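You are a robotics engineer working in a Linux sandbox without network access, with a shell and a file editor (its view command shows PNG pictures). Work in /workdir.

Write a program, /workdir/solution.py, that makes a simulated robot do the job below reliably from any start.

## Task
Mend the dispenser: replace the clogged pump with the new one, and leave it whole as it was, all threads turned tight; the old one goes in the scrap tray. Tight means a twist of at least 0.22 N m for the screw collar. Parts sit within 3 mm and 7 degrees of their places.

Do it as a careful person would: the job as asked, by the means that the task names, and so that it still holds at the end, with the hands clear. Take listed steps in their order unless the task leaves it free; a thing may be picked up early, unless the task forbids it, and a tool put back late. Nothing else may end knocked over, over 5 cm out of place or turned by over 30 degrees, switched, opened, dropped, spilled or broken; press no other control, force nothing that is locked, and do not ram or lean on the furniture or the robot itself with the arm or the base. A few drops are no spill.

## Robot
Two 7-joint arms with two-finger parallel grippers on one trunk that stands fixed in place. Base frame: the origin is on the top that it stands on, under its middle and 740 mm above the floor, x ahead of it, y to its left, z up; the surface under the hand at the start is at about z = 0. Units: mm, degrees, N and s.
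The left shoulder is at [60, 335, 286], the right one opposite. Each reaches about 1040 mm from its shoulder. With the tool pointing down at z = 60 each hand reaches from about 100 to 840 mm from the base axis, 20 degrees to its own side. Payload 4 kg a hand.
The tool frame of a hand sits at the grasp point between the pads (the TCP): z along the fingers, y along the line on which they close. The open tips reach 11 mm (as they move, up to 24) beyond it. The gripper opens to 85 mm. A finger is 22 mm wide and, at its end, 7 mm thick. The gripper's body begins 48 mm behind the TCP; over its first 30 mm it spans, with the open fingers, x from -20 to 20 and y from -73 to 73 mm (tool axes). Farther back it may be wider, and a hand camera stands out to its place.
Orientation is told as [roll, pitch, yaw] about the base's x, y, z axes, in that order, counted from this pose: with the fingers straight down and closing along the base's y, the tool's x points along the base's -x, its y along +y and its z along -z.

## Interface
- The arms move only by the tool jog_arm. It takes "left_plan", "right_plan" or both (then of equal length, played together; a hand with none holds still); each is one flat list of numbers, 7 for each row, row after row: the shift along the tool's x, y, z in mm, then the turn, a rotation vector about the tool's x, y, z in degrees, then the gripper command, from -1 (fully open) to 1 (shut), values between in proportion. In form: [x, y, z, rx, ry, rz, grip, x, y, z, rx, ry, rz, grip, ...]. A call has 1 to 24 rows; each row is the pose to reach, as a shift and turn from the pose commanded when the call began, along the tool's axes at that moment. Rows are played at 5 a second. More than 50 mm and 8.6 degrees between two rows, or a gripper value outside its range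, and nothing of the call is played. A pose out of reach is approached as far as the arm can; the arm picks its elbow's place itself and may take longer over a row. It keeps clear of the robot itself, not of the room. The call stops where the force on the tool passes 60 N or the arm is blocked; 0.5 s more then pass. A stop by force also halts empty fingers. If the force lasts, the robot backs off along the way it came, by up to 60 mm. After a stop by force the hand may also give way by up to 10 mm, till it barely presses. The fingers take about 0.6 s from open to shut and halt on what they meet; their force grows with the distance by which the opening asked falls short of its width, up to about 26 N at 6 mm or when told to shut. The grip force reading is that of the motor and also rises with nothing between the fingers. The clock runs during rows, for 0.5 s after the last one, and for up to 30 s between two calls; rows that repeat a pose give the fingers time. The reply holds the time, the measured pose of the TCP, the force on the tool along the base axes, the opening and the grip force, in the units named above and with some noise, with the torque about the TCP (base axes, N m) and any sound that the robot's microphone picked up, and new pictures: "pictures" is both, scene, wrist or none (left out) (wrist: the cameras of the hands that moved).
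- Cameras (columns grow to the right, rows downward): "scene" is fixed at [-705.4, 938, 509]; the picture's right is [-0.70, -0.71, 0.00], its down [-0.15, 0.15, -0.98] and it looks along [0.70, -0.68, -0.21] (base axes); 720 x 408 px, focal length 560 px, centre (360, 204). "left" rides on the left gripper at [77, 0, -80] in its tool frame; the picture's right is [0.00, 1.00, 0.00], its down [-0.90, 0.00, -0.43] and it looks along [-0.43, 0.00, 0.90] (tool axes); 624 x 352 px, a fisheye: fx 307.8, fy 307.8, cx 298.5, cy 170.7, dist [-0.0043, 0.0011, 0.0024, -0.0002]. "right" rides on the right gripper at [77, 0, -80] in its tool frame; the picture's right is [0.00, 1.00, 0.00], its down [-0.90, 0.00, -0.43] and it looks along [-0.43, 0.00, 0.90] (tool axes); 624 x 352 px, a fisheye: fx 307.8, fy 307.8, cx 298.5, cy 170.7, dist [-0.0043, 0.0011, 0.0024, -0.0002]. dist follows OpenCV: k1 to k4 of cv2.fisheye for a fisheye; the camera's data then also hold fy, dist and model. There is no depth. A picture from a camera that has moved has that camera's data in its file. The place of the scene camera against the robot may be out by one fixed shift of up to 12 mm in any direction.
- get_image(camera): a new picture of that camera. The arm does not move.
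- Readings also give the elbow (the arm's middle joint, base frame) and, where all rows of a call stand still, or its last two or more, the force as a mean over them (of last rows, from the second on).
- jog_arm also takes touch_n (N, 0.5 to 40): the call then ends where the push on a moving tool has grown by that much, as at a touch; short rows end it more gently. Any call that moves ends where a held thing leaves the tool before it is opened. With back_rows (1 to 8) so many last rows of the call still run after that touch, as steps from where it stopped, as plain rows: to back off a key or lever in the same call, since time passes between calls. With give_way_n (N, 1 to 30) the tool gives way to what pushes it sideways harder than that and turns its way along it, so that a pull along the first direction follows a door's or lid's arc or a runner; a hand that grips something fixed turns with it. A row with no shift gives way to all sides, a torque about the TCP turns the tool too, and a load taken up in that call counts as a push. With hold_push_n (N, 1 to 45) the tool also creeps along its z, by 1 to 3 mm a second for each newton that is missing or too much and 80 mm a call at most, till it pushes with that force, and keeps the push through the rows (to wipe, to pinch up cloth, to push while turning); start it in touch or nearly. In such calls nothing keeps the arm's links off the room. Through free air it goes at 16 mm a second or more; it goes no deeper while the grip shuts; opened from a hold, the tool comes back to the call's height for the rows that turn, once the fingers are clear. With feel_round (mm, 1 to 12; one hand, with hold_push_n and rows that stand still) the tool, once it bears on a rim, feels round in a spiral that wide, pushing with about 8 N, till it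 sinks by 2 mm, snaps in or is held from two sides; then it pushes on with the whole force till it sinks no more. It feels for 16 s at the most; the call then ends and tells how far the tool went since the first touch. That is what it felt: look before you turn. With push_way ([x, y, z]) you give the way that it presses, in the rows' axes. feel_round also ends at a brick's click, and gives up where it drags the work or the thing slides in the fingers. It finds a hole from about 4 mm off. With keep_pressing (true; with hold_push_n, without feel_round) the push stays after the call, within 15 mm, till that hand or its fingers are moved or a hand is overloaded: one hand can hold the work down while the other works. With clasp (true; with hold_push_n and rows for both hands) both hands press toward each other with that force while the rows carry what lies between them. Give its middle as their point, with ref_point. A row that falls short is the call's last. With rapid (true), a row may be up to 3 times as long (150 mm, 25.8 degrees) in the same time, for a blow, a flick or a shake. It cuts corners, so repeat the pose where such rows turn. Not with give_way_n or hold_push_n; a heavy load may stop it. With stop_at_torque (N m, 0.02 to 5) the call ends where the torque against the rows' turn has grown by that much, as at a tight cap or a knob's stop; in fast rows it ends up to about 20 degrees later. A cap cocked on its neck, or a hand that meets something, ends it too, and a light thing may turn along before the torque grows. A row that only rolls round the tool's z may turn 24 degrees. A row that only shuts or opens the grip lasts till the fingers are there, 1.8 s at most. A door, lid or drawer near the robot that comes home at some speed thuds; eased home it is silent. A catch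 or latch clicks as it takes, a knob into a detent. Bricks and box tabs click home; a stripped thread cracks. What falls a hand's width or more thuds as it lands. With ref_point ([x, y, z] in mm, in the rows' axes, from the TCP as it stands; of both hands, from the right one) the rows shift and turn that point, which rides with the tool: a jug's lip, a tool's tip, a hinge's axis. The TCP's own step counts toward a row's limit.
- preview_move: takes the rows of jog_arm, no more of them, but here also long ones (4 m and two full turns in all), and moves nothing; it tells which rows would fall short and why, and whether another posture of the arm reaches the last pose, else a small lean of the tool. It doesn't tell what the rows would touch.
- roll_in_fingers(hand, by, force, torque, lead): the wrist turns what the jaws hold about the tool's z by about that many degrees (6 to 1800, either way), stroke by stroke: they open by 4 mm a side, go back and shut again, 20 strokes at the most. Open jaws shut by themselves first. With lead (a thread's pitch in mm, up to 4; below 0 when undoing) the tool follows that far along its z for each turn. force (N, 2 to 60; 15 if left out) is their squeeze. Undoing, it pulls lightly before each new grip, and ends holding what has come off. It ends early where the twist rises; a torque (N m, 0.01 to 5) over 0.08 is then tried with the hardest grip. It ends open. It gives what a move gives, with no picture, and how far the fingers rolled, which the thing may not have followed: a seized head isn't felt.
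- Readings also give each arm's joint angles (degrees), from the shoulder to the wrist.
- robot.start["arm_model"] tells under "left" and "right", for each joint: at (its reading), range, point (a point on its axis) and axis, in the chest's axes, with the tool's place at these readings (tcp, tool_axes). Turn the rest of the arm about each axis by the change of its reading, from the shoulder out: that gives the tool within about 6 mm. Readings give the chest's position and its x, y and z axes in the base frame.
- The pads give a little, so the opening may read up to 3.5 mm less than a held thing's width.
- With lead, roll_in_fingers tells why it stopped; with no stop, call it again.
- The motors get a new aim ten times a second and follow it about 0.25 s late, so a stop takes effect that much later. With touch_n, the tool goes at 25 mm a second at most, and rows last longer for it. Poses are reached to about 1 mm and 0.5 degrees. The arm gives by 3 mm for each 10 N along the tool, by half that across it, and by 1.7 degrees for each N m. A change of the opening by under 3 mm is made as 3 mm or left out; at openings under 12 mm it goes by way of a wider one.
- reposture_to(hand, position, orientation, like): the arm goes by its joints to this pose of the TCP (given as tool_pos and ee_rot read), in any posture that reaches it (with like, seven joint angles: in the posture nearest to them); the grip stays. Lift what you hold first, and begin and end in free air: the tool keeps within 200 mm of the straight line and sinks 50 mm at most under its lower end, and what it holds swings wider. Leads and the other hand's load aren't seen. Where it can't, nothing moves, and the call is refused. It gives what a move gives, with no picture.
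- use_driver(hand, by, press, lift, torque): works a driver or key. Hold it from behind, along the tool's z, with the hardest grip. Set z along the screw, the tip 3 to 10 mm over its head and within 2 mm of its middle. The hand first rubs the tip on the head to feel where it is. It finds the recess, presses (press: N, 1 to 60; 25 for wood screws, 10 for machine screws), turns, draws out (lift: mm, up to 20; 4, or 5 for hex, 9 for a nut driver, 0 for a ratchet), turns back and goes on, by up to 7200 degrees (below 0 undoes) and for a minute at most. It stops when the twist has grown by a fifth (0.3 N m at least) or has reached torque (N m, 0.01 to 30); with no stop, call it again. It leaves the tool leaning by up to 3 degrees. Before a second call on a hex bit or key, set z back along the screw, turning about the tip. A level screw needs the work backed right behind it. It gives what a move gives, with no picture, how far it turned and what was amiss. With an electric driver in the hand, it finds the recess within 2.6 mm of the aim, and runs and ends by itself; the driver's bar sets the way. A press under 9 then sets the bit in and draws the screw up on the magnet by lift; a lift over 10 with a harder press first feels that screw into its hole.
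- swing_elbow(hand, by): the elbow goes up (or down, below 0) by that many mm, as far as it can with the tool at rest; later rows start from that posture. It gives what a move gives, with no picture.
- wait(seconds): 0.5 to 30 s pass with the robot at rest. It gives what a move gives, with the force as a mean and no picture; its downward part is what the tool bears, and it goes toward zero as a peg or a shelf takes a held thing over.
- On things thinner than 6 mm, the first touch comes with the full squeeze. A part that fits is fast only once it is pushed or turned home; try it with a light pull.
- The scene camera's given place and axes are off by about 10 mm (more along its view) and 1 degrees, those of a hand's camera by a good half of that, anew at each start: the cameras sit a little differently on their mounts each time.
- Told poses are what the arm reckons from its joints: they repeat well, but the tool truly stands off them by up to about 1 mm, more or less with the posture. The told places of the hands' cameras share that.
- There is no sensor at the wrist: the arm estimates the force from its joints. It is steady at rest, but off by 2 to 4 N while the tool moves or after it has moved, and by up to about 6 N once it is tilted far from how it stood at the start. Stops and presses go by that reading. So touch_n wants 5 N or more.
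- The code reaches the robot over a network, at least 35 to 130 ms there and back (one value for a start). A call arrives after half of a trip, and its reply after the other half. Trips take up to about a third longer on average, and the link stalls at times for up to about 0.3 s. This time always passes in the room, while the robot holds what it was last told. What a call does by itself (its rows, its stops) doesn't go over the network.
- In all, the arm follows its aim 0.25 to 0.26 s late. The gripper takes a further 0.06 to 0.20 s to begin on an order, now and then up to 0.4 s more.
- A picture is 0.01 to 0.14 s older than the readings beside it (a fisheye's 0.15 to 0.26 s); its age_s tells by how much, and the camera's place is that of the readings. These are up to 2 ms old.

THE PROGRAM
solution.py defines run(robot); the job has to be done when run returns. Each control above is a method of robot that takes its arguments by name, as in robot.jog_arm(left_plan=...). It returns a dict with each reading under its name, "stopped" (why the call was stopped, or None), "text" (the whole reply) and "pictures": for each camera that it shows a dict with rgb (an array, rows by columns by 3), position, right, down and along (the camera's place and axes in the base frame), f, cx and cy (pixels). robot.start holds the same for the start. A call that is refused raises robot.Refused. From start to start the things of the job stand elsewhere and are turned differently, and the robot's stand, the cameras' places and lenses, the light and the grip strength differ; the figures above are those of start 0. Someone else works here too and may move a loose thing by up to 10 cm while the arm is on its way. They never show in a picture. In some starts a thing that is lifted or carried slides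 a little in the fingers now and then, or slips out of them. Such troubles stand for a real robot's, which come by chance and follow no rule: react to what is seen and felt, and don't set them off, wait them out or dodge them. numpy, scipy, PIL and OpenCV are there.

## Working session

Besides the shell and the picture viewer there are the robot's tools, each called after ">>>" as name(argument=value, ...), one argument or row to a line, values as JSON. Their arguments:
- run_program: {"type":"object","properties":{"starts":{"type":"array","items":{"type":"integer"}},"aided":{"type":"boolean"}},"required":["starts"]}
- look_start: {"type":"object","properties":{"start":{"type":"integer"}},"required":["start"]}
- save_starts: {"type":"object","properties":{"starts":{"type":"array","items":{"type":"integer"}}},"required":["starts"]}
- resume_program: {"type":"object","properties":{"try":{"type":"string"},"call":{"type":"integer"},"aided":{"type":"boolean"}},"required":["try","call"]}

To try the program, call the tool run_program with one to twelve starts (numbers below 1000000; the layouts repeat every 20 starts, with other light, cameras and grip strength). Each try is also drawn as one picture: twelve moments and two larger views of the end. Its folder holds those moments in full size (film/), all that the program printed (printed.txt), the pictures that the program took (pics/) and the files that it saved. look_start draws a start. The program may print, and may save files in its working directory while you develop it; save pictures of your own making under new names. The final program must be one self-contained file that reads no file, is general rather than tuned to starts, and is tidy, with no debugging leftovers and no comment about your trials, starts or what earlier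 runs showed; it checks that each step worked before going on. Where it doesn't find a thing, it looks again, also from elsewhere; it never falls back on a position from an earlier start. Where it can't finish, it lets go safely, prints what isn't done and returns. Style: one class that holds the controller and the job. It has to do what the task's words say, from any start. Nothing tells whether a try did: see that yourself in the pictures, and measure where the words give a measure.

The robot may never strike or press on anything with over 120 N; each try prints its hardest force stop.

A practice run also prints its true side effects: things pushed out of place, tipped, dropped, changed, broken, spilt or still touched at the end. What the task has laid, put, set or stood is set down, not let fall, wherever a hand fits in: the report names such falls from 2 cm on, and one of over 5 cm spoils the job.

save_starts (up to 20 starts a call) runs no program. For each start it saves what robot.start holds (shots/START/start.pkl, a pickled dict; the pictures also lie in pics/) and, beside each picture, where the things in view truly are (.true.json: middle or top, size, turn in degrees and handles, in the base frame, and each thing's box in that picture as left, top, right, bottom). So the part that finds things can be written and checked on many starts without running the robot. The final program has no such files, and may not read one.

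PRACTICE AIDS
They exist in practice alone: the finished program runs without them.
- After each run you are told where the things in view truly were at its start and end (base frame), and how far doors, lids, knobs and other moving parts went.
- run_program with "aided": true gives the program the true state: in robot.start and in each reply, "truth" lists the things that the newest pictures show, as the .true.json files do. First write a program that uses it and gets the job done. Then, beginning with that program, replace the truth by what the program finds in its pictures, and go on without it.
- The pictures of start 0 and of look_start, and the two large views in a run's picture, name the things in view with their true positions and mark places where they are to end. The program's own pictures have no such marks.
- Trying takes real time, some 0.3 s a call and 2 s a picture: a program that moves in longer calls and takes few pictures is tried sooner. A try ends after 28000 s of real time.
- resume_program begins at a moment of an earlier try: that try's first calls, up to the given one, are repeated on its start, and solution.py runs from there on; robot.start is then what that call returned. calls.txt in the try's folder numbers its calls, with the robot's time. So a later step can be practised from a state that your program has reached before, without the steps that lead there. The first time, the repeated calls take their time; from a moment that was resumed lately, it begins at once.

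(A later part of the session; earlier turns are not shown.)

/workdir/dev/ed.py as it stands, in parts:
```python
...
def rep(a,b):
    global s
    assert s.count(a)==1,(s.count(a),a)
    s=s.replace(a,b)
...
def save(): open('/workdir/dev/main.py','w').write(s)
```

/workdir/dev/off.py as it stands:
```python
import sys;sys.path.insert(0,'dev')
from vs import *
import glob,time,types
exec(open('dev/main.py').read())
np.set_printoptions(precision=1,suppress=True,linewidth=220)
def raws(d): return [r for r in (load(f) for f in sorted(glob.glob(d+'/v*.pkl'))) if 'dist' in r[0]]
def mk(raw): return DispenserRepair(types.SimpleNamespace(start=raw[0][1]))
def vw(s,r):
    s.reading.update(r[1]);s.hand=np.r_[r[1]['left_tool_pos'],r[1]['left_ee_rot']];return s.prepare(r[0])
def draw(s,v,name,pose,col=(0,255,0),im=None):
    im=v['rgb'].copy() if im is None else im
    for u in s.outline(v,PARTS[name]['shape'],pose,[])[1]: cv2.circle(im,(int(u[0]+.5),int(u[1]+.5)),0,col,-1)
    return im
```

```bash
cd /workdir && sed -n 420,800p dev/main.py
```

```text
        bare = cv2.medianBlur(np.uint8(seen["wood"] | (self.merged(views, "glare", 0) > 0.9)), 9) > 0
        tall = np.uint8(distance_transform_edt(~bare & ~seen["grey"]) * CELL > 70)
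        white = cv2.morphologyEx(np.uint8(seen["white"] & ~bare), cv2.MORPH_OPEN, np.ones((5, 5), np.uint8))
        for *block, _ in self.blocks():
            distance = self.beside(GRID, *block)
            bare[distance < 0] = False
            white[distance < 25] = 0
        stretch = np.linalg.norm(GRID - SHOULDER[:2], axis=-1)
        _, self.clearing = self.peak(distance_transform_edt(bare) * CELL - 0.2 * stretch)
        row, column = np.int32((self.clearing - GRID[0, 0]) / CELL)
        corner = GRID[row + np.argmin(bare[row:, column]), column + np.argmin(bare[row, column:])]
        self.far_edge = corner[0]
        white[GRID[..., 1] >= corner[1]] = 0
        for contour in cv2.findContours(white, cv2.RETR_EXTERNAL, cv2.CHAIN_APPROX_SIMPLE)[0]:
            if cv2.contourArea(contour) * CELL ** 2 > 50 ** 2:
                cv2.fillConvexPoly(tall, cv2.convexHull(contour), 1)
        self.bench_margin = distance_transform_edt(bare & (GRID < corner).all(-1) & (tall == 0)) * CELL
        self.tall_distance = (distance_transform_edt(1 - tall) - distance_transform_edt(tall)) * CELL

    # ---------------------------------------------------------------- seeing

    def look(self):
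        aim = self.aim
        self.note(self.robot.wait(seconds=0.5))
        self.aim = aim
        return self.prepare(self.robot.get_image(camera="left")["pictures"]["left"])

    def prepare(self, picture):
        view = dict(picture, axes=np.c_[picture["right"], picture["down"], picture["along"]])
        rgb = cv2.GaussianBlur(np.float32(picture["rgb"]), (0, 0), 0.7)
        view["tones"] = 16 * np.sqrt(rgb + 4)
        fingers = np.zeros(rgb.shape[:2], np.uint8)
        for piece in self.finger_pieces(self.gap()):
            cv2.fillConvexPoly(fingers, cv2.convexHull(np.int32(self.project(view, placed(piece, self.hand)))), 1)
        view["fingers"] = cv2.dilate(fingers, np.ones((11, 11), np.uint8))
        if self.cast is None:
            lit = rgb[(rgb.min(2) > 80) & (rgb.max(2) < 0.95 * np.percentile(rgb, 99))]
            greys = lit[np.argsort(lit[:, 0] / lit[:, 2])[:len(lit) // 5]]
            self.cast = np.median(greys / greys[:, 1:2], 0)
        return dict(view, **self.colours(*cv2.split(rgb / self.cast)))

    @staticmethod
    def colours(red, green, blue):
        """How much each pixel looks like each colour, from 0 to 1, whatever the exposure."""
        top = np.percentile(green, 99)
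        yellow = (green - blue) / (green + 20)
        warm = ramp(yellow, 0.08, 0.13)
        overexposed = float(np.mean(green > top - 10) > 0.06)
        glare, gain = ramp(top - green, 22, 12) * overexposed, 1 + 0.4 * overexposed
        warm = np.maximum(warm, ramp(yellow, 0.02, 0.045) * glare)    # overexposed wood keeps only a tinge
        orange = ramp((red - 1.6 * green + 0.6 * blue) / (red + 20), 0.12, 0.22) * ramp(red, 40, 70)
        plain = (1 - warm) * (1 - orange)
        return dict(glare=glare, orange=orange, ochre=ramp(yellow, 0.28, 0.36) * (1 - orange),
                    black=ramp(red / gain, 120, 80) * ramp((red - blue) / gain, 38, 20),
                    grey=plain * ramp(green, 45, 65) * ramp(green / top, 0.9, 0.8),
                    white=plain * ramp(green / top, 0.55, 0.7),
                    wood=warm * (1 - orange) * ramp(green / top, 0.4, 0.55))

    def project(self, view, points, mount=None):
        mount = self.mount if mount is None else mount
        rays = ((points - view["position"]) @ view["axes"] - mount[:3]) @ turn(mount[3:])
        across = np.hypot(rays[..., 0], rays[..., 1]) + 1e-9
        angle = np.arctan2(across, rays[..., 2])
        radius = angle * np.polyval([*view["dist"][::-1], 1], angle ** 2)
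        return rays[..., :2] * (radius / across)[..., None] * [view["f"], view["fy"]] + [view["cx"], view["cy"]]

    @staticmethod
    def sample(image, pixels, outside):
        return map_coordinates(image, [pixels[..., 1], pixels[..., 0]], order=1, cval=outside)

    def from_above(self, view, colour, z):
        """How much each cell of the grid shows this colour at height z; NaN where the view doesn't tell."""
        pixels = self.project(view, np.dstack([GRID, np.full(GRID.shape[:2], z)]))
        return self.sample(np.where(view["fingers"], np.nan, view[colour]), pixels, np.nan)

    def merged(self, views, colour, z):
        charts = np.array([self.from_above(view, colour, z) for view in views])
        return np.float32(np.nansum(charts, 0) / np.maximum(np.isfinite(charts).sum(0), min(len(views), 3)))

    @staticmethod
    def match(inside, around, pieces):
        """Chart of how well the pieces, set on each cell, cover `inside` and are ringed by `around`."""
        half = int(np.abs(np.vstack(pieces)[:, :2]).max() / CELL) + 7
        core = np.zeros((2 * half + 1, 2 * half + 1), np.uint8)
        for piece in pieces:
            cv2.fillConvexPoly(core, cv2.convexHull(np.int32(piece[:, 1::-1] / CELL + half + 0.5)), 1)
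        ring = np.abs(distance_transform_edt(1 - core) - 3.5) < 1.5
        return (cv2.filter2D(inside, -1, np.float32(core / core.sum()))
                * cv2.filter2D(around, -1, np.float32(ring / ring.sum())))

    @staticmethod
    def peak(chart):
        cell = np.unravel_index(np.argmax(chart), chart.shape)
        return chart[cell], GRID[cell]

    def outline(self, view, pieces, pose, cover):
        """Visible points of a shape's outline: in its own frame, as pixels, and their outward normals."""
        hulls, points, normals = [], [], []
        for index, solid in enumerate([placed(piece, pose) for piece in pieces] + cover):
            pixels = self.project(view, solid)
            order = cv2.convexHull(np.float32(pixels), returnPoints=False)[:, 0]
            solid, pixels = solid[order], pixels[order]
            sides = np.roll(pixels, -1, 0) - pixels
            lengths = np.linalg.norm(sides, axis=1) + 1e-9
            outward = np.c_[sides[:, 1], -sides[:, 0]] / lengths[:, None]
            hulls.append((outward, (pixels * outward).sum(1)))
            if index < len(pieces):
                ends = np.r_[0, np.cumsum(lengths)]
                along = np.arange(0, ends[-1], 2.5)
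                side = np.searchsorted(ends, along, "right") - 1
                share = (along - ends[side]) / lengths[side]
                points.append(solid[side] + share[:, None] * (np.roll(solid, -1, 0) - solid)[side])
                normals.append(outward[side])
        points, normals = np.vstack(points), np.vstack(normals)
        pixels = self.project(view, points)
        visible = self.sample(view["fingers"], pixels, 1) == 0
        for outward, limits in hulls:
            visible &= ((pixels + 1.5 * normals) @ outward.T - limits).max(1) > 0
        return (points[visible] - pose[:3]) @ rotation(pose), pixels[visible], normals[visible]

    def edges(self, view, colour, pixels, normals, reach):
        """Where along each normal the colour ends, and how clearly (0 to 1)."""
        steps = np.arange(-reach - 1, reach + 1.1, 0.5)
        contrast = view["tones"] @ np.float32(CONTRAST[colour])
        profiles = self.sample(contrast, pixels[:, None] + steps[:, None] * normals[:, None], np.nan)
        falls, steps = np.nan_to_num(profiles[:, :-4] - profiles[:, 4:]), steps[2:-2]
        best = np.argmax(falls * (1 - 0.5 * (steps / reach) ** 2), 1).clip(1, len(steps) - 2)
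        before, fall, after = (falls[np.arange(len(best)), best + k] for k in (-1, 0, 1))
        offsets = steps[best] + 0.25 * np.clip((after - before) / np.maximum(2 * fall - before - after, 1e-3), -2, 2)
        return pixels + offsets[:, None] * normals, ramp(fall, 3, 11)

    def fit(self, views, model, guess, spread, reaches=(12, 8, 5, 4, 3, 2.5)):
        """Fit unknowns to the edges in the views; returns them and the share of the outline found in each view.

        model(unknowns) gives the camera's correction and a list of (pieces, colour, pose, cover).
        """
        guess, stiffness = np.array(guess, float), 2 / np.square(spread)
        unknowns = guess.copy()
        for reach in reaches:
            self.mount, shapes = model(unknowns)
            marks, weights, sources = [], [], []
            for number, view in enumerate(views):
                for index, (pieces, colour, pose, cover) in enumerate(shapes):
                    points, pixels, normals = self.outline(view, pieces, pose, cover)
                    found, clearness = self.edges(view, colour, pixels, normals, reach)
                    marks.append((view, index, points, found, normals))
                    weights += list(clearness)
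                    sources += [number] * len(points)

            def misses(values):
                mount, moved = model(values)
                return np.concatenate([((self.project(v, placed(p, moved[i][2]), mount) - edge) * n).sum(1)
                                       for v, i, p, edge, n in marks])

            miss = misses(unknowns)
            slopes = np.array([(misses(unknowns + d) - miss) / 0.05 for d in 0.05 * np.eye(len(guess))])
            change = np.zeros(len(guess))
            for _ in range(5):
                trust = weights / (1 + ((miss + change @ slopes) / (reach / 4)) ** 2)
                change = np.linalg.solve(slopes * trust @ slopes.T + np.diag(stiffness),
                                         -slopes @ (trust * miss) - stiffness * (unknowns - guess))
            unknowns = unknowns + change
        hits, sources = weights * (np.abs(miss + change @ slopes) < 1.5), np.array(sources, int)
        counts = np.bincount(sources, minlength=len(views))
        return unknowns, np.bincount(sources, hits, len(views)) / np.maximum(counts, 15)

    def fit_part(self, name, views, guess):
        """Refine a part's pose; returns it and how much of its outline the least convinced view shows."""
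        part = PARTS[name]
        points = np.vstack(part["shape"])
        if not 20 < tilt(guess) < 160:
            nose = rotation(guess)[:, 0]
            guess = at(guess, guess[2], np.degrees(np.arctan2(nose[1], nose[0])), 180 * (tilt(guess) > 90))
            if name == SLEEVE:      # its two ends are alike
                guess = at(guess, placed(points, guess)[:, 2].min())
        top = placed(points, guess)[:, 2].max()
        cover = []
        for other, pose in self.where.items():
            solids = [placed(piece, pose) for piece in PARTS[other]["shape"]]
            if other not in (name, self.held) and self.on_dispenser(pose) and self.on_dispenser(guess):
                cover += [s for s in solids if s[:, 2].max() > top - 3 or PARTS[other]["colour"] == part["colour"]]

        def model(pose):
            if name in (OLD, NEW) and tilt(guess) < 20:
                # Of a hanging pump only the faces that look up stand out, and a white one not on the white can.
                shapes = [([STEM_END], part["colour"], pose, [])]
                if name == OLD or not self.on_dispenser(guess):
                    shapes.append(([FLANGE], part["colour"], pose, [placed(piece, pose) for piece in PUMP[4:]]))
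                return self.mount, shapes
            hole = [([COLLAR_HOLE], "hole", pose, [])] if name == COLLAR and not cover else []
            return self.mount, [(part["shape"], part["colour"], pose, cover)] + hole

        lean = 6 if 20 < tilt(guess) < 160 else 0.7 if name == HEAD else 0.01
        pose, shown = self.fit(views, model, guess, [15, 15, 4, lean, lean, 20])
        if name == SLEEVE:          # a pump's boss has its outline, but not its colour
            inside = self.project(views[-1], placed(points * [0.8, 0.8, 1], pose))
            shown *= self.sample(views[-1]["black"], inside, 0).mean() > 0.05
        return pose, shown.min()

    def on_dispenser(self, pose):
        return apart(pose, self.dispenser) < 10 and pose[2] > 120

    def could_lie_at(self, places):
        return (self.mapped(self.bench_margin, places) > 3) | (self.beside(places, self.tray, *TRAY[:2]) < -14)

    def lying_guesses(self, name, views):
        """Rough poses on the bench at which the views show something like this part."""
        part, guesses = PARTS[name], []
        for roll, pitch in part["rests"]:
            heights = placed(np.vstack(part["shape"]), at((0, 0), 0, 0, roll, pitch))[:, 2]
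            level = heights.mean() - heights.min()
            inside = self.merged(views, part["colour"], level)
            around = self.merged(views, "wood", level) if name in (SLEEVE, NEW) else 1 - inside
            yaws = np.arange(0, 360, 10 if name in (OLD, NEW) else 15 if pitch or name == HEAD else 360)
            charts = np.array([self.match(inside, around, [placed(piece, at((0, 0), 0, yaw, roll, pitch))
                                                           for piece in part["shape"]]) for yaw in yaws])
            charts *= self.could_lie_at(GRID)
            for _ in range(3):
                turned, *cell = np.unravel_index(np.argmax(charts), charts.shape)
                if charts[(turned, *cell)] < 0.12:
                    break
                guesses.append(at(GRID[tuple(cell)], -heights.min(), yaws[turned], roll, pitch))
                near = np.linalg.norm(GRID - GRID[tuple(cell)], axis=-1) < 25
                charts[(np.abs(wrap(yaws - yaws[turned])) < 50)[:, None, None] & near] = 0
        return guesses

    def recognise(self, name, views):
        """The part's pose if the views show it: where it was, on the dispenser, in the stand or on the bench."""
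        pose, shown = self.fit_part(name, views, self.where[name])
        if shown > 0.8:
            return pose
        seat = PARTS[name]["seat"]
        heights = [seat] if name in (OLD, NEW) else np.linspace(seat, STEM_TOP, 4)
        guesses = [at(self.dispenser, z, self.dispenser[5]) for z in heights]
        if name == NEW:
            guesses.append(at(self.stand, STAND_TOP))
        fits = [(pose, shown + 0.05)] + [self.fit_part(name, views, guess) for guess in guesses]
        lying = [self.fit_part(name, views, guess) for guess in self.lying_guesses(name, views)]
        pose, shown = max(fits + [fit for fit in lying if self.could_lie_at(fit[0])], key=lambda fit: fit[1])
        return pose if shown > 0.55 else None

    def spot_dispenser(self, views):
        collar = self.match(self.merged(views, "orange", 150), self.merged(views, "white", 135), [lathe((23, 0))])
        orange = self.merged(views, "orange", 230)
        score, xy = self.peak(collar * self.match(orange, 1 - orange, [lathe((16, 0))]))
        return at(xy, 0) if score > 0.1 else None

    def nozzle_heading(self, views, xy):
        orange = self.merged(views, "orange", PARTS[HEAD]["seat"] + NOZZLE_MIDDLE[2])
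        nozzle = box(np.arange(30, 65, 2.5), (-5, 0, 5), [0])
        return max(range(0, 360, 2), key=lambda yaw: self.mapped(orange, placed(nozzle, at(xy, 0, yaw))).sum())

    def spot_stand(self, views):
        z = STAND_TOP + 3
        flange = self.match(self.merged(views, "white", z), self.merged(views, "wood", z), [lathe((15, 0))])
        stem = cv2.blur(self.merged(views, "white", STAND_TOP + 72), (5, 5))
        score, xy = self.peak(flange * (0.5 + stem))
        return at(xy, 0) if score > 0.55 else None

    def spot_tray(self, views):
        wood, grey = self.merged(views, "wood", TRAY[2]), self.merged(views, "grey", TRAY[2] / 2)
        rim = box((-TRAY[0], TRAY[0]), (-TRAY[1], TRAY[1]), [0])
        peaks = {yaw: self.peak(self.match((1 - wood + grey) / 2, wood, [placed(rim, at((0, 0), 0, yaw))]))
                 for yaw in range(-90, 90, 5)}
        yaw = max(peaks, key=lambda y: peaks[y][0])
        return at(peaks[yaw][1], 0, yaw) if peaks[yaw][0] > 0.5 else None

    # ---------------------------------------------------------------- finding

    def look_from(self, station):
        self.travel(station)
        return self.look()

    def look_over(self, name, close):
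        """Look at where the part is thought to be, from the first or from the second, closer viewpoint."""
        pose = self.where[name]
        points = placed(np.vstack(PARTS[name]["shape"]), pose)
        top = points[:, 2].max()
        if pose[2] > 120:
            xy, z, wish = pose, max(top, STEM_TOP) + 36, WORK_YAW + (-30 if close else 50)
        elif name in (OLD, NEW):
            xy, z, wish = points.mean(0), top + (130 if close else 260), WORK_YAW + (60 if close else 0)
        else:
            xy, z, wish = pose, top + (50 if close else 160), WORK_YAW
        self.fingers(max(self.opening, 60))
        options = []
        for yaw in range(wish - 120, wish + 121, 30):
            for back in (0, z - top):
                viewpoint = at(placed(np.array([-back, 0, 0]), at(xy, z, yaw)), z, yaw)
                lift = self.lift_needed(self.body(self.gap()), viewpoint)
                options.append((lift + abs(yaw - wish) / 3 + 45 * (back > 0), raised(viewpoint, lift)))
        options += [(1000 + apart(station, pose), station) for station in STATIONS if apart(station, self.hand) > 20]
        return self.look_from(*self.choose(options))

    def find(self, name):
        """Find a part in two views: where it was last seen, else from all over the bench. Returns its pose."""
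        for station in [None, None, *STATIONS, *MORE_STATIONS, None]:
            if station is not None and not self.reaches(station):
                continue
            views = [self.look_over(name, False) if station is None else self.look_from(station)]
            pose = self.recognise(name, views)
            if pose is None:
                continue
            self.where[name] = pose
            views.append(self.look_over(name, True))
            pose = self.recognise(name, views)
            if pose is not None:
                self.where[name], self.last_view = pose, views[-1]
                return pose
        raise RuntimeError(f"the {name} is nowhere to be seen")

    def search(self, spot, views, what):
        """Apply a spotter to the views, adding views from elsewhere until it finds its thing."""
        for station in [None, *MORE_STATIONS]:
            if station is not None and self.reaches(station):
                views.append(self.look_from(station))
            found = spot(views)
            if found is not None:
                return found
        raise RuntimeError(f"the {what} is nowhere to be seen")

    def measure_dispenser(self, rough, views):
        """Find the dispenser's axis, the heading of its nozzle and the camera's true place all in one."""
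        def model(x):
            axis = at(x, 0)
            head = at(x, x[4], x[2], 0, x[3])
            collar = raised(axis, PARTS[COLLAR]["seat"])
            stem = [placed(lathe((10.5, 156), (10.5, 183)), axis), placed(lathe((6, 183), (6, STEM_TOP)), axis)]
            head_solids = [placed(piece, head) for piece in PARTS[HEAD]["shape"]]
            return x[5:], [(PARTS[COLLAR]["shape"], "orange", collar, stem + head_solids),
                           (PARTS[HEAD]["shape"], "orange", head, [placed(PARTS[COLLAR]["shape"][0], collar)])]

        spread = [15, 15, 15, 2, 1, 6, 6, 9, 0.6, 0.6, 0.6]
        for _ in range(3):      # each fit corrects the camera, so that the nozzle shows more clearly for the next
            guess = [*rough[:2], self.nozzle_heading(views[:3], rough), 1, PARTS[HEAD]["seat"], *self.mount]
            x, shown = self.fit(views, model, guess, spread, (30, 22, 16, 10, 6, 4, 3, 2.5, 2.5))
            rough, self.mount = at(x, 0, x[2]), x[5:]
            if shown[:3].min() > 0.7:
                return rough
        self.mount = np.zeros(6)
        raise RuntimeError("the dispenser's outline doesn't match")

    # ---------------------------------------------------------------- handling

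    def lose(self):
        """The held part has slipped out: it is first looked for below the hand."""
        name, self.held = self.held, None
        below = at(placed(self.hold[:3], self.hand), 0)
        if apart(below, self.dispenser) < 25:
            below = at(self.dispenser, PARTS[name]["seat"], self.dispenser[5])
        elif name == NEW and apart(below, self.stand) < 25:
            below = raised(self.stand, STAND_TOP)
        self.where[name] = below
        raise RuntimeError(f"the {name} slipped out of the fingers")

    def carried(self, hand):
        """Pose of the held part for a pose of the hand."""
        angles = Rotation.from_matrix(rotation(hand) @ rotation(self.hold)).as_euler("xyz", degrees=True)
        return np.r_[placed(self.hold[:3], hand), angles]

    def carrying(self, target, point=(0, 0, 0)):
        """Hand pose, at the target's angles, that brings a point of the held part to the target's place."""
        return np.r_[2 * target[:3] - placed(placed(np.array(point), self.hold), target), target[3:]]

    def pinch(self, centre, depth, width, yaw, roll=0, pitch=0):
        """Hand pose whose fingertips reach that deep beyond a point, as far as the bench lets them."""
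        goal = backed(at(centre, centre[2], yaw, roll, pitch), self.tip(width) - depth)
        tips = np.vstack(self.finger_pieces(width) + self.finger_pieces(width + 16))
        return raised(goal, max(0, 1.5 - placed(tips, goal)[:, 2].min()))

    def grasps(self, name):
        """Ways to take the part for its use or, if it has fallen over, to stand it up."""
        pose, part = self.where[name], PARTS[name]
        width = part["width"]
        axis = rotation(pose)[:, 2]
        heading = np.degrees(np.arctan2(axis[1], axis[0]))

        def pinch(point, *how):
            return self.pinch(placed(np.array(point), pose), *how)

        def every_half_turn(yaw):
```

```bash
cd /workdir && sed -n 800,1181p dev/main.py
```

```text
        def every_half_turn(yaw):
            return [(yaw + 180 * k, (-1) ** k) for k in range(-2, 4) if YAWS[0] <= yaw + 180 * k <= YAWS[-1]]

        if tilt(pose) < 20 and name == OLD:
            return [Grasp(abs(yaw - SIDE_YAW) / 2, pinch((0, 0, 46), 10, width, yaw, 0, -85), width + 22, width)
                    for yaw in YAWS]
        if tilt(pose) < 20:
            yaws = [(yaw, abs(yaw - WORK_YAW) / 8) for yaw in YAWS]
            if name == HEAD:
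                yaws = [(yaw + skew, abs(skew) / 2 + 20 * (1 - way)) for yaw, way in every_half_turn(pose[5])
                        for skew in (0, -15, 15, -30, 30)]
            return [Grasp(cost, at(pose, pose[2] + part["grip"], yaw), width + 22, width) for yaw, cost in yaws]
        if name in (OLD, NEW):
            return [Grasp(15 * (1 - way), pinch((0, 0, 40), 10, width, yaw), width + 22, width)
                    for yaw, way in every_half_turn(heading)]
        if name == HEAD:
            senses = (-1, 1) if tilt(pose) > 160 else (-np.sign(wrap(pose[3])),)
            return [Grasp(12 - lean, pinch(NOZZLE_MIDDLE, 5, NOZZLE_WIDTH, yaw, -lean * sense * way), 24,
                          NOZZLE_WIDTH, (55 * sense * way, 0))
                    for yaw, way in every_half_turn(pose[5]) for sense in senses for lean in (0, 12)]
        yaws = YAWS if tilt(pose) > 160 else [yaw for yaw, way in every_half_turn(heading) if way < 0 or name == SLEEVE]
        return [Grasp(2 * (26 - lean), pinch((0, 0, 9.5), 5, width, yaw, 0, -lean), width + 16, width, (0, 62))
                for yaw in yaws for lean in (8, 26)]

    def corner_grasps(self, name):
        """Any pinch that would fetch the part out of a corner, to be set down in the open as it lay."""
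        pieces = [placed(piece, self.where[name]) for piece in PARTS[name]["shape"]]
        skin = np.vstack([np.linspace(piece[:-RING], piece[RING:], 8).reshape(-1, 3) for piece in pieces])
        grasps = []
        for centre in [piece.mean(0) for piece in pieces if np.ptp(piece, axis=0).max() > 18]:
            spans = {}
            for yaw in YAWS[1::2]:
                points = (skin - centre) @ turn([0, 0, yaw])
                spans[yaw] = round(2 * np.abs(points[np.abs(points[:, 0]) < 14, 1]).max())
            width = min(spans.values())
            for (yaw, span), lean in product(spans.items(), (-30, 0, 30, 60)):
                if span < min(3 * width, width + 32):
                    goal = self.pinch(centre, 6, span, yaw, 0, lean)
                    cost = 110 + 2 * (span - width) + abs(lean) / 4 + apart(centre, self.where[name]) / 2
                    grasps += [Grasp(cost + 5 * abs(shift), goal + at(turn([0, 0, yaw])[:, 0] * shift, 0), span + 10,
                                     span, (0, lean), max(4.5, span / 2)) for shift in (0, -6, 6)]
        return grasps

    def pick(self, name):
        """Take a part that has just been found. One that has been moved meanwhile is found again, and one
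        that has fallen is first fetched into the open and stood up."""
        for _ in range(8):
            grasps = self.grasps(name) + (self.corner_grasps(name) if self.where[name][2] < 120 else [])
            options = [(cost + abs(goal[5] - WORK_YAW) / 8 + 80 * self.misses(goal), goal, *rest)
                       for cost, goal, *rest in grasps]
            goal, opening, width, self.set_down, play = self.choose(self.roomy(options, name), RUN_UP)
            self.fingers(opening)
            self.travel(backed(goal, RUN_UP))
            if not (self.reach_round(name, goal) and self.close_on(name, width, play)):
                self.missed.append(goal)
                self.fingers(opening)
                self.move(backed(self.hand, RUN_UP), 15)
            elif self.set_down:
                self.set_aside()
            else:
                self.hold[1] = 0    # the pads centre what they close on
                return
            self.find(name)
        raise RuntimeError(f"the {name} could not be taken")

    def misses(self, goal):
        return sum(np.abs((goal - other) / [12, 12, 12, 8, 8, 25]).max() < 1 for other in self.missed)

    def reach_round(self, name, goal):
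        """Bring the open fingers round the part; False if it isn't there or something is in the way."""
        before = self.where[name]
        if self.touch(goal, 5, 7) and not self.has_reached(goal, 4):
            return False
        if before[2] > 120:
            return True
        pose, shown = self.fit_part(name, [self.last_view, self.look()], before)
        if shown < 0.45 or apart(pose, before) > 6:
            return False
        self.where[name] = pose
        goal = goal + np.r_[(pose - before)[:2], 0, 0, 0, 0]
        if apart(self.hand, goal) > 1:
            self.touch(goal)
        return True

    def close_on(self, name, width, play):
        self.fingers(0)
        if not -play < self.gap() - width < 3:
            return False
        pose = self.where[name]
        self.held = name
        self.hold = np.r_[(pose[:3] - self.hand[:3]) @ rotation(self.hand),
                          Rotation.from_matrix(rotation(self.hand).T @ rotation(pose)).as_euler("xyz", degrees=True)]
        return True

    def release(self):
        self.where[self.held], self.held = self.carried(self.hand), None
        self.fingers(round(self.gap()) + 18)
        self.move(backed(self.hand, 50), 15)

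    def resting(self, target, floor=0):
        """Hand pose that lays the held part on a floor, its middle at the target's place."""
        points = np.vstack(PARTS[self.held]["shape"])
        goal = self.carrying(target, (0, 0, (points[:, 2].min() + points[:, 2].max()) / 2))
        return raised(goal, floor - placed(placed(points, self.hold), goal)[:, 2].min())

    def lay_down(self, goal, slack):
        """Lower the held part until it bears and let go; False if it bore more than slack too high."""
        self.travel(raised(goal, RUN_UP))
        if not self.touch(raised(goal, 8), 4) and not self.touch(raised(goal, -slack - 6)):
            return False
        if self.hand[2] > goal[2] + slack:
            return False
        self.release()
        return True

    def set_aside(self):
        """Set the held part down near the middle of the widest free patch of the bench."""
        spots = GRID[::6, ::6].reshape(-1, 2)
        spots = spots[self.mapped(self.bench_margin, spots) > 45]
        costs = np.abs(apart(spots.T, self.clearing) - 45) + 0.1 * apart(spots.T, self.dispenser)
        yaws = YAWS[::2] if self.set_down else (WORK_YAW, WORK_YAW + 90)
        goals = [self.resting(at((0, 0), 0, yaw, *self.set_down or ())) for yaw in yaws]
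        load = placed(np.vstack(PARTS[self.held]["shape"]), self.hold)
        taken = [pose for name, pose in self.where.items() if name != self.held]
        for slack in (9, 9, 30):
            free = [k for k in np.argsort(costs) if all(apart(spots[k], other) > 75 for other in taken)][:100]
            options = [(costs[k] + abs(goal[5] - WORK_YAW) / 6, goal + at(spots[k], 0), self.gap() + 18)
                       for k in free for goal in goals]
            on_bench = [option for option in options if self.mapped(self.bench_margin, placed(load, option[1])).all()]
            goal, _ = self.choose(self.roomy(on_bench))
            if self.lay_down(goal, slack):
                return
            taken.append(goal)
        raise RuntimeError(f"there is no free spot for the {self.held}")

    def hang(self, seat):
        """Lower the held pump into a hole until its flange bears, and let go."""
        axis = rotation(self.hold)[:, 2]
        if axis[2] > 0.9:
            goal = self.carrying(at(seat, seat[2], WORK_YAW))
        else:
            pitch = np.clip(-np.degrees(np.arctan2(axis[0], axis[2])), -88, 88)
            wish = SIDE_YAW + 180 * (pitch > 0)
            options = [(abs(wrap(yaw - wish)), self.carrying(at(seat, seat[2], yaw, 0, pitch))) for yaw in YAWS]
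            goal, = self.choose(options)
        across = rotation(goal)[:, 1]
        along = np.cross(across, [0, 0, 1])
        self.travel(raised(goal, 140))
        # A pump that has swivelled in the fingers meets the rim: its tip is then tried a little aside.
        for a, b in ((0, 0), (9, 0), (-9, 0), (0, 8), (0, -8), (18, 0), (-18, 0)):
            aside = goal + at(a * along + b * across, 0)
            self.move(raised(aside, 140), 15)
            self.settle(raised(aside, 140))
            if not self.touch(raised(aside, 85), 4, 6):
                break
            self.move(raised(aside, 140), 15)
        else:
            raise RuntimeError("the pump's tube doesn't find the hole")
        for force in (6, 10, 15):
            if not self.touch(raised(goal, 10), 4, force):
                break
        self.touch(raised(goal, -8))
        if self.hand[2] > goal[2] + 40:     # one that has slid in the fingers bears early
            raise RuntimeError("the pump doesn't go down")
        self.release()

    def lay_hand_on_collar(self):
        """Open fingers round the collar, as deep as the stem lets the palm come; returns that pose."""
        palm = at(self.where[COLLAR], STEM_TOP - 48, WORK_YAW)
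        self.fingers(58)
        self.travel(raised(palm, 25))
        self.settle(raised(palm, 25))
        for _ in range(2):
            if self.touch(raised(palm, -5)) and abs(self.hand[2] - palm[2]) < 3:
                return at(palm, self.hand[2], WORK_YAW)
        raise RuntimeError("the pump's stem isn't at its height")

    def unscrew(self):
        """Turn the collar off its thread and leave it lying loose on the neck."""
        for _ in range(3):
            palm = self.lay_hand_on_collar()
            reply = self.robot.roll_in_fingers(hand="left", by=-1080, force=25, lead=-THREAD_PITCH)
            self.note(reply)
            self.opening = 0 if self.gap() < 49 else round(self.gap())
            if "come off" in reply["text"] and self.gap() > 42:
                break
        else:
            raise RuntimeError("the collar doesn't come off")
        self.touch(at(palm, palm[2] - 2, self.hand[5]), 1)
        self.fingers(58)
        self.move(raised(self.hand, 15), 10)
        self.where[COLLAR] = at(palm, PARTS[COLLAR]["seat"] + THREAD_LENGTH)

    def nip_up(self, grip):
        """Turn the collar on in small steps; returns the twist that it bore just before the fingers let go."""
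        self.move(grip)
        self.fingers(0)
        slack = self.twist()
        for step in range(1, 15):
            self.jog([grip - [0, 0, 0, 0, 0, 1.5 * step]])
            if self.twist() - slack > 1.7 * TIGHT:
                break
        loaded = self.twist()
        self.fingers(58)
        return loaded - self.twist()

    # ---------------------------------------------------------------- the job

    def survey(self):
        self.park_right_arm()
        self.take_stance()
        views = [self.look_from(station) for station in STATIONS]
        rough = self.search(self.spot_dispenser, views, "dispenser")
        close_views = [self.look_from(at(rough, 290, WORK_YAW + yaw)) for yaw in (-80, 0, 80)]
        dispenser = self.measure_dispenser(rough, close_views + views[1:3])
        views += close_views
        self.stand = self.search(self.spot_stand, views, NEW)
        self.tray = self.search(self.spot_tray, views, "scrap tray")
        self.dispenser = dispenser
        self.where = {name: raised(dispenser, part["seat"]) for name, part in PARTS.items()}
        self.where[NEW] = raised(self.stand, STAND_TOP)
        self.chart_bench(views)

    def take_off(self, name):
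        if not self.held:
            if not self.on_dispenser(self.find(name)):
                return
            if name == COLLAR:
                self.unscrew()
            self.pick(name)
            grip = self.hand
            if self.slide(raised(grip, 8), 3) or self.reading["left_wrist_force"][2] < -7:
                self.slide(grip, 2)
                self.release()
                raise RuntimeError(f"the {name} doesn't lift off")
        self.set_aside()

    def scrapped(self):
        pose = self.find(OLD)
        if pose[2] > TRAY[2]:
            return False
        view = self.look_from(*self.choose([(apart(station, self.tray), station) for station in STATIONS]))
        self.tray = self.search(self.spot_tray, [view], "scrap tray")
        return self.beside(placed(np.vstack(PUMP), pose), self.tray, *TRAY[:2]).max() < 5

    def scrap_old_pump(self):
        if not self.held:
            if self.scrapped():
                return
            self.pick(OLD)
        goals = [self.resting(at(self.tray, 0, self.tray[5] + 180 * k), TRAY_FLOOR) for k in range(3)]
        goal, _ = self.choose(self.roomy([(goal[5] / 20 - goal[0] / 4, goal, 30) for goal in goals]), RUN_UP)
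        if not self.lay_down(goal, 18) or not self.scrapped():
            raise RuntimeError("the clogged pump doesn't lie in the tray")

    def insert_new_pump(self):
        if not self.held:
            if self.on_dispenser(self.find(NEW)):
                return
            self.pick(NEW)
        self.hang(raised(self.dispenser, PARTS[NEW]["seat"]))
        if not self.seated(NEW):
            raise RuntimeError("the new pump doesn't sit in the neck")

    def seated(self, name):
        pose = self.find(name)
        turned = abs(wrap(pose[5] - self.dispenser[5])) if name == HEAD else 0
        return self.on_dispenser(pose) and abs(pose[2] - PARTS[name]["seat"]) < 2.5 and turned < 2.5

    def put_on_stem(self, name, height):
        """Pass the part over the stem and guide it down to this height."""
        if not self.held:
            self.pick(name)
        yaw = WORK_YAW
        if name == HEAD:
            yaw = 120 + wrap(self.dispenser[5] - self.hold[5] - 120)
        goal = self.carrying(at(self.where[NEW], height, yaw))
        rim = STEM_TOP - height
        if not self.on_dispenser(self.carried(self.hand)) or self.hand[2] > goal[2] + rim - 5:
            self.travel(raised(goal, rim + 14))
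            self.move(raised(goal, rim + 7), 5)
            self.settle(raised(goal, rim + 7))
            if self.touch(raised(goal, rim - 8)):
                for feel in ({}, {}, dict(feel_round=4)):
                    if self.hand[2] > goal[2] + rim - 4.5:
                        self.stay(5, hold_push_n=8, **feel)
                goal = at(self.hand, goal[2], yaw)
        else:
            self.move(at(self.hand, self.hand[2] + 1, yaw))
        for force in (6, 10):
            if self.hand[2] > goal[2] + 12:
                self.touch(raised(goal, 10), 3, force)
        if self.hand[2] > goal[2] + 14:
            self.set_aside()
            raise RuntimeError(f"the {name} doesn't go onto the stem")
        self.touch(raised(goal, -6), force=5 if name == COLLAR else 7)
        self.release()

    def screw_on_collar(self):
        if self.held or not self.on_dispenser(self.find(COLLAR)) or self.where[COLLAR][2] > 155:
            self.put_on_stem(COLLAR, PARTS[COLLAR]["seat"] + THREAD_LENGTH)
            if not self.on_dispenser(self.find(COLLAR)):
                raise RuntimeError("the collar isn't on the neck")
        grip = raised(self.lay_hand_on_collar(), 0.4)
        for _ in range(20):
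            self.move(raised(grip, 0.6))
            self.fingers(0)
            stiff = self.gap() > 42 and self.slide(grip - [0, 0, 0, 0, 0, 118], 1, 5, stop_at_torque=TIGHT)
            self.fingers(58)
            if stiff and self.nip_up(grip) > TIGHT:
                twist = self.nip_up(grip)   # the torque reading is rough, so it has to tell the same twice
                if twist > TIGHT:
                    break
        else:
            raise RuntimeError("the collar doesn't come tight")
        if not self.seated(COLLAR):
            self.unscrew()
            raise RuntimeError("the collar binds before it is down")
        print(f"The collar is tightened to {twist:.2f} N m.")

    def refit(self, name):
        if not self.held:
            if not self.on_dispenser(self.where[name]):
                self.find(NEW)
            if self.seated(name):
                return
        self.put_on_stem(name, PARTS[name]["seat"])
        if not self.seated(name):
            raise RuntimeError(f"the {name} doesn't sit as it did")

    def attempt(self, step, *arguments):
        """Each step looks at how things stand, so one that went wrong is simply begun again."""
        for tried in range(TRIES):
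            try:
                if tried:
                    self.take_stance()
                if self.held and self.set_down:
                    self.set_aside()
                return step(*arguments)
            except (RuntimeError, self.robot.Refused) as trouble:
                if tried == TRIES - 1:
                    raise
                print(f"Trying again: {trouble}.")

    def let_go(self):
        """Put down what is still held: where it belongs or, failing that, on whatever is below the hand."""
        try:
            if self.held == NEW and not self.set_down:
                self.hang(raised(self.stand, STAND_TOP))
            elif self.held:
                self.set_aside()
        finally:
            if self.held:
                self.touch(np.r_[self.hand[:2], 0, self.hand[3:]], 4, 7)
                self.release()

    def run(self):
        steps = [("find the dispenser, the new pump and the scrap tray", self.survey),
                 ("take off the pump head", self.take_off, HEAD),
                 ("take off the stroke sleeve", self.take_off, SLEEVE),
                 ("take off the screw collar", self.take_off, COLLAR),
                 ("lay the clogged pump in the scrap tray", self.scrap_old_pump),
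                 ("put in the new pump", self.insert_new_pump),
                 ("screw the collar tight", self.screw_on_collar),
                 ("put the stroke sleeve back", self.refit, SLEEVE),
                 ("put the pump head back", self.refit, HEAD)]
        try:
            while steps:
                self.attempt(*steps[0][1:])
                steps.pop(0)
            print("The dispenser is mended.")
        except (RuntimeError, self.robot.Refused) as trouble:
            print(f"Stopped: {trouble}. Not done: {'; '.join(step[0] for step in steps)}.")
        for step in (self.let_go, self.take_stance):
            try:
                step()
            except (RuntimeError, self.robot.Refused) as trouble:
                print(f"While clearing the hand: {trouble}.")


def run(robot):
    DispenserRepair(robot).run()
```

```bash
cd /workdir && cat dev/t22.py && cat dev/ed.py && cat dev/mk.sh
```

```text
# survey under exaggerated camera errors
exec(open('dev/off.py').read())
import re
from multiprocessing import Pool
cv2.setNumThreads(1)
D=sorted(glob.glob('runs/019*')+glob.glob('runs/02[2345]*')+['runs/027_start77'])
def mount(d): return load(sorted(glob.glob(d+'/state???.pkl'))[0])['mount']
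M=np.array([mount(d) for d in D]);print('mount sd',M.std(0).round(2).tolist(),'max',np.abs(M).max(0))
def one(a):
    d,seed=a;rng=np.random.default_rng(seed)
    e=rng.normal(size=6)*M.std(0)*float(sys.argv[1]);k=mount(d)-e
    rs=[load(f'{d}/v{n:03d}.pkl') for n in range(1,8)];s=mk(rs)
    for r in rs:
        p=r[0];A=np.c_[p['right'],p['down'],p['along']];p['position']=p['position']+A@k[:3];A=A@turn(k[3:]);p['right'],p['down'],p['along']=A.T
    V=[vw(s,r) for r in rs];P=[];S=[];fit=s.fit
    s.peak=lambda c:P.append(DispenserRepair.peak(c)) or P[-1]
    s.fit=lambda *a:S.append(fit(*a)) or S[-1]
    s.spot_dispenser(V[:4]);sc,xy=P[0]
    try: r=s.measure_dispenser(at(xy,0),V[4:]+V[1:3])
    except RuntimeError: r=None
    ok=r is not None and apart(r,(154,105))<2 and abs(wrap(r[5]-180))<2
    return d[5:],ok,round(float(sc),2),xy,r,e,[round(float(x[1][:3].min()),2) for x in S]
R=Pool(2).map(one,[(d,i*7+j) for i,d in enumerate(D) for j in range(int(sys.argv[2]))],1)
print(len(R),'ok',sum(r[1] for r in R),'spot score pct',np.percentile([r[2] for r in R],[0,2,5,50]).round(2).tolist(),'shown',np.percentile([r[6][-1] for r in R if r[1]],[0,5,50]).round(2).tolist(),'multi',sum(len(r[6])>1 for r in R))
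for r in [r for r in R if not r[1] or r[2]<.1][:14]: print(*r)
s=open('/workdir/dev/main.py').read()
def rep(a,b):
    global s
    assert s.count(a)==1,(s.count(a),a)
    s=s.replace(a,b)
def meth(name,new):
    global s
    import re
    a=s.index(f'    def {name}(');m=re.search(r'\n\n(    def |    @|    # ---|\ndef )',s[a:])
    s=s[:a]+new.strip('\n')+s[a+m.start():]
def save(): open('/workdir/dev/main.py','w').write(s)
cd /workdir; cat dev/main.py dev/wrap.py "$@" > solution.py; python3 -m py_compile solution.py
```

```bash
cd /workdir && cp dev/main.py dev/main_v27.py && python3 - <<'E'
exec(open('dev/ed.py').read())
rep("if score > 0.1 else None\n\n    def nozzle","if score > 0.025 else None\n\n    def nozzle")
rep("""        for _ in range(3):      # each fit corrects the camera, so that the nozzle shows more clearly for the next
""","""        for reach in (30, 50, 30):  # each fit corrects the camera, so that the nozzle shows more clearly for the next
""")
rep("(30, 22, 16, 10, 6, 4, 3, 2.5, 2.5))","(reach, 0.7 * reach, 16, 10, 6, 4, 3, 2.5, 2.5))")
save()
E
OMP_NUM_THREADS=1 timeout 500 python3 dev/t22.py 2 3 2>&1 | cut -c1-220 | tail -18
```

```text
mount sd [3.57, 3.59, 8.88, 0.37, 0.34, 0.3] max [10.   9.3 16.8  1.   0.9  0.7]
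159 ok 156 spot score pct [0.03, 0.04, 0.06, 0.3] shown [0.84, 0.88, 0.94] multi 16
019_start21 False 0.11 [147.5  75. ] None [-12.4  -9.6 -24.2  -0.3  -1.6  -0.1] [0.01, 0.01, 0.01]
019_start21 True 0.06 [152.5 102.5] [154.6 105.4   0.    0.    0.  180.1] [ -5.7   1.7 -29.4   0.5   0.8  -0.3] [0.98]
019_start22 True 0.07 [157.5 110. ] [153.9 104.2   0.    0.    0.  179.9] [  5.   -7.  -28.   -2.2  -0.2   0.7] [0.93]
019_start23 True 0.04 [157.5  95. ] [154.  105.4   0.    0.    0.  180. ] [  2.6  10.8 -31.7   1.3  -0.   -0.5] [0.58, 0.88]
019_start23 True 0.07 [147.5 100. ] [154.  105.4   0.    0.    0.  179.9] [-10.   -8.6 -23.1  -0.5   1.   -1. ] [0.87]
019_start28 True 0.04 [155. 110.] [153.4 105.1   0.    0.    0.  180. ] [ -4.1   0.7 -37.5  -1.   -0.5  -0.1] [0.93]
019_start29 False 0.04 [180.  127.5] None [  5.1  16.7 -29.5  -0.1   0.8   0.6] [0.0, 0.08, 0.08]
022_start24 True 0.04 [150. 100.] [153.8 104.2   0.    0.    0.  179.8] [-11.1  -2.6 -42.1   0.8  -0.8  -0.1] [0.98]
024_start50 True 0.04 [167.5  97.5] [153.7 105.1   0.    0.    0.  180.2] [  6.3  12.4 -29.4  -0.7  -0.6   1.3] [0.59, 0.95]
024_start51 False 0.26 [175. 100.] None [-2.6 21.3  2.6  0.4 -0.3 -0.5] [0.03, 0.13, 0.13]
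024_start54 True 0.04 [147.5 117.5] [153.9 104.6   0.    0.    0.  180. ] [  5.2  -2.3 -41.8  -0.2  -0.6  -0.7] [0.94]
025_start61 True 0.08 [145. 115.] [154.1 105.8   0.    0.    0.  179.8] [  2.9 -11.6 -32.6  -0.8  -0.1  -1.1] [0.94]
025_start61 True 0.03 [150. 115.] [154.1 105.8   0.    0.    0.  179.9] [ -0.2  -4.7 -42.5  -0.1  -0.3   1. ] [0.94]
025_start63 True 0.04 [162.5  75. ] [153.2 106.2   0.    0.    0.  179.9] [-18.4   4.4 -35.2  -0.1   0.9   0.2] [0.07, 0.94]
```

```bash
cd /workdir && cp dev/main.py dev/main_v28.py && cp dev/main.py solution.py && python3 -m py_compile solution.py && awk 'length>120' solution.py | wc -l
```

```text
0
```

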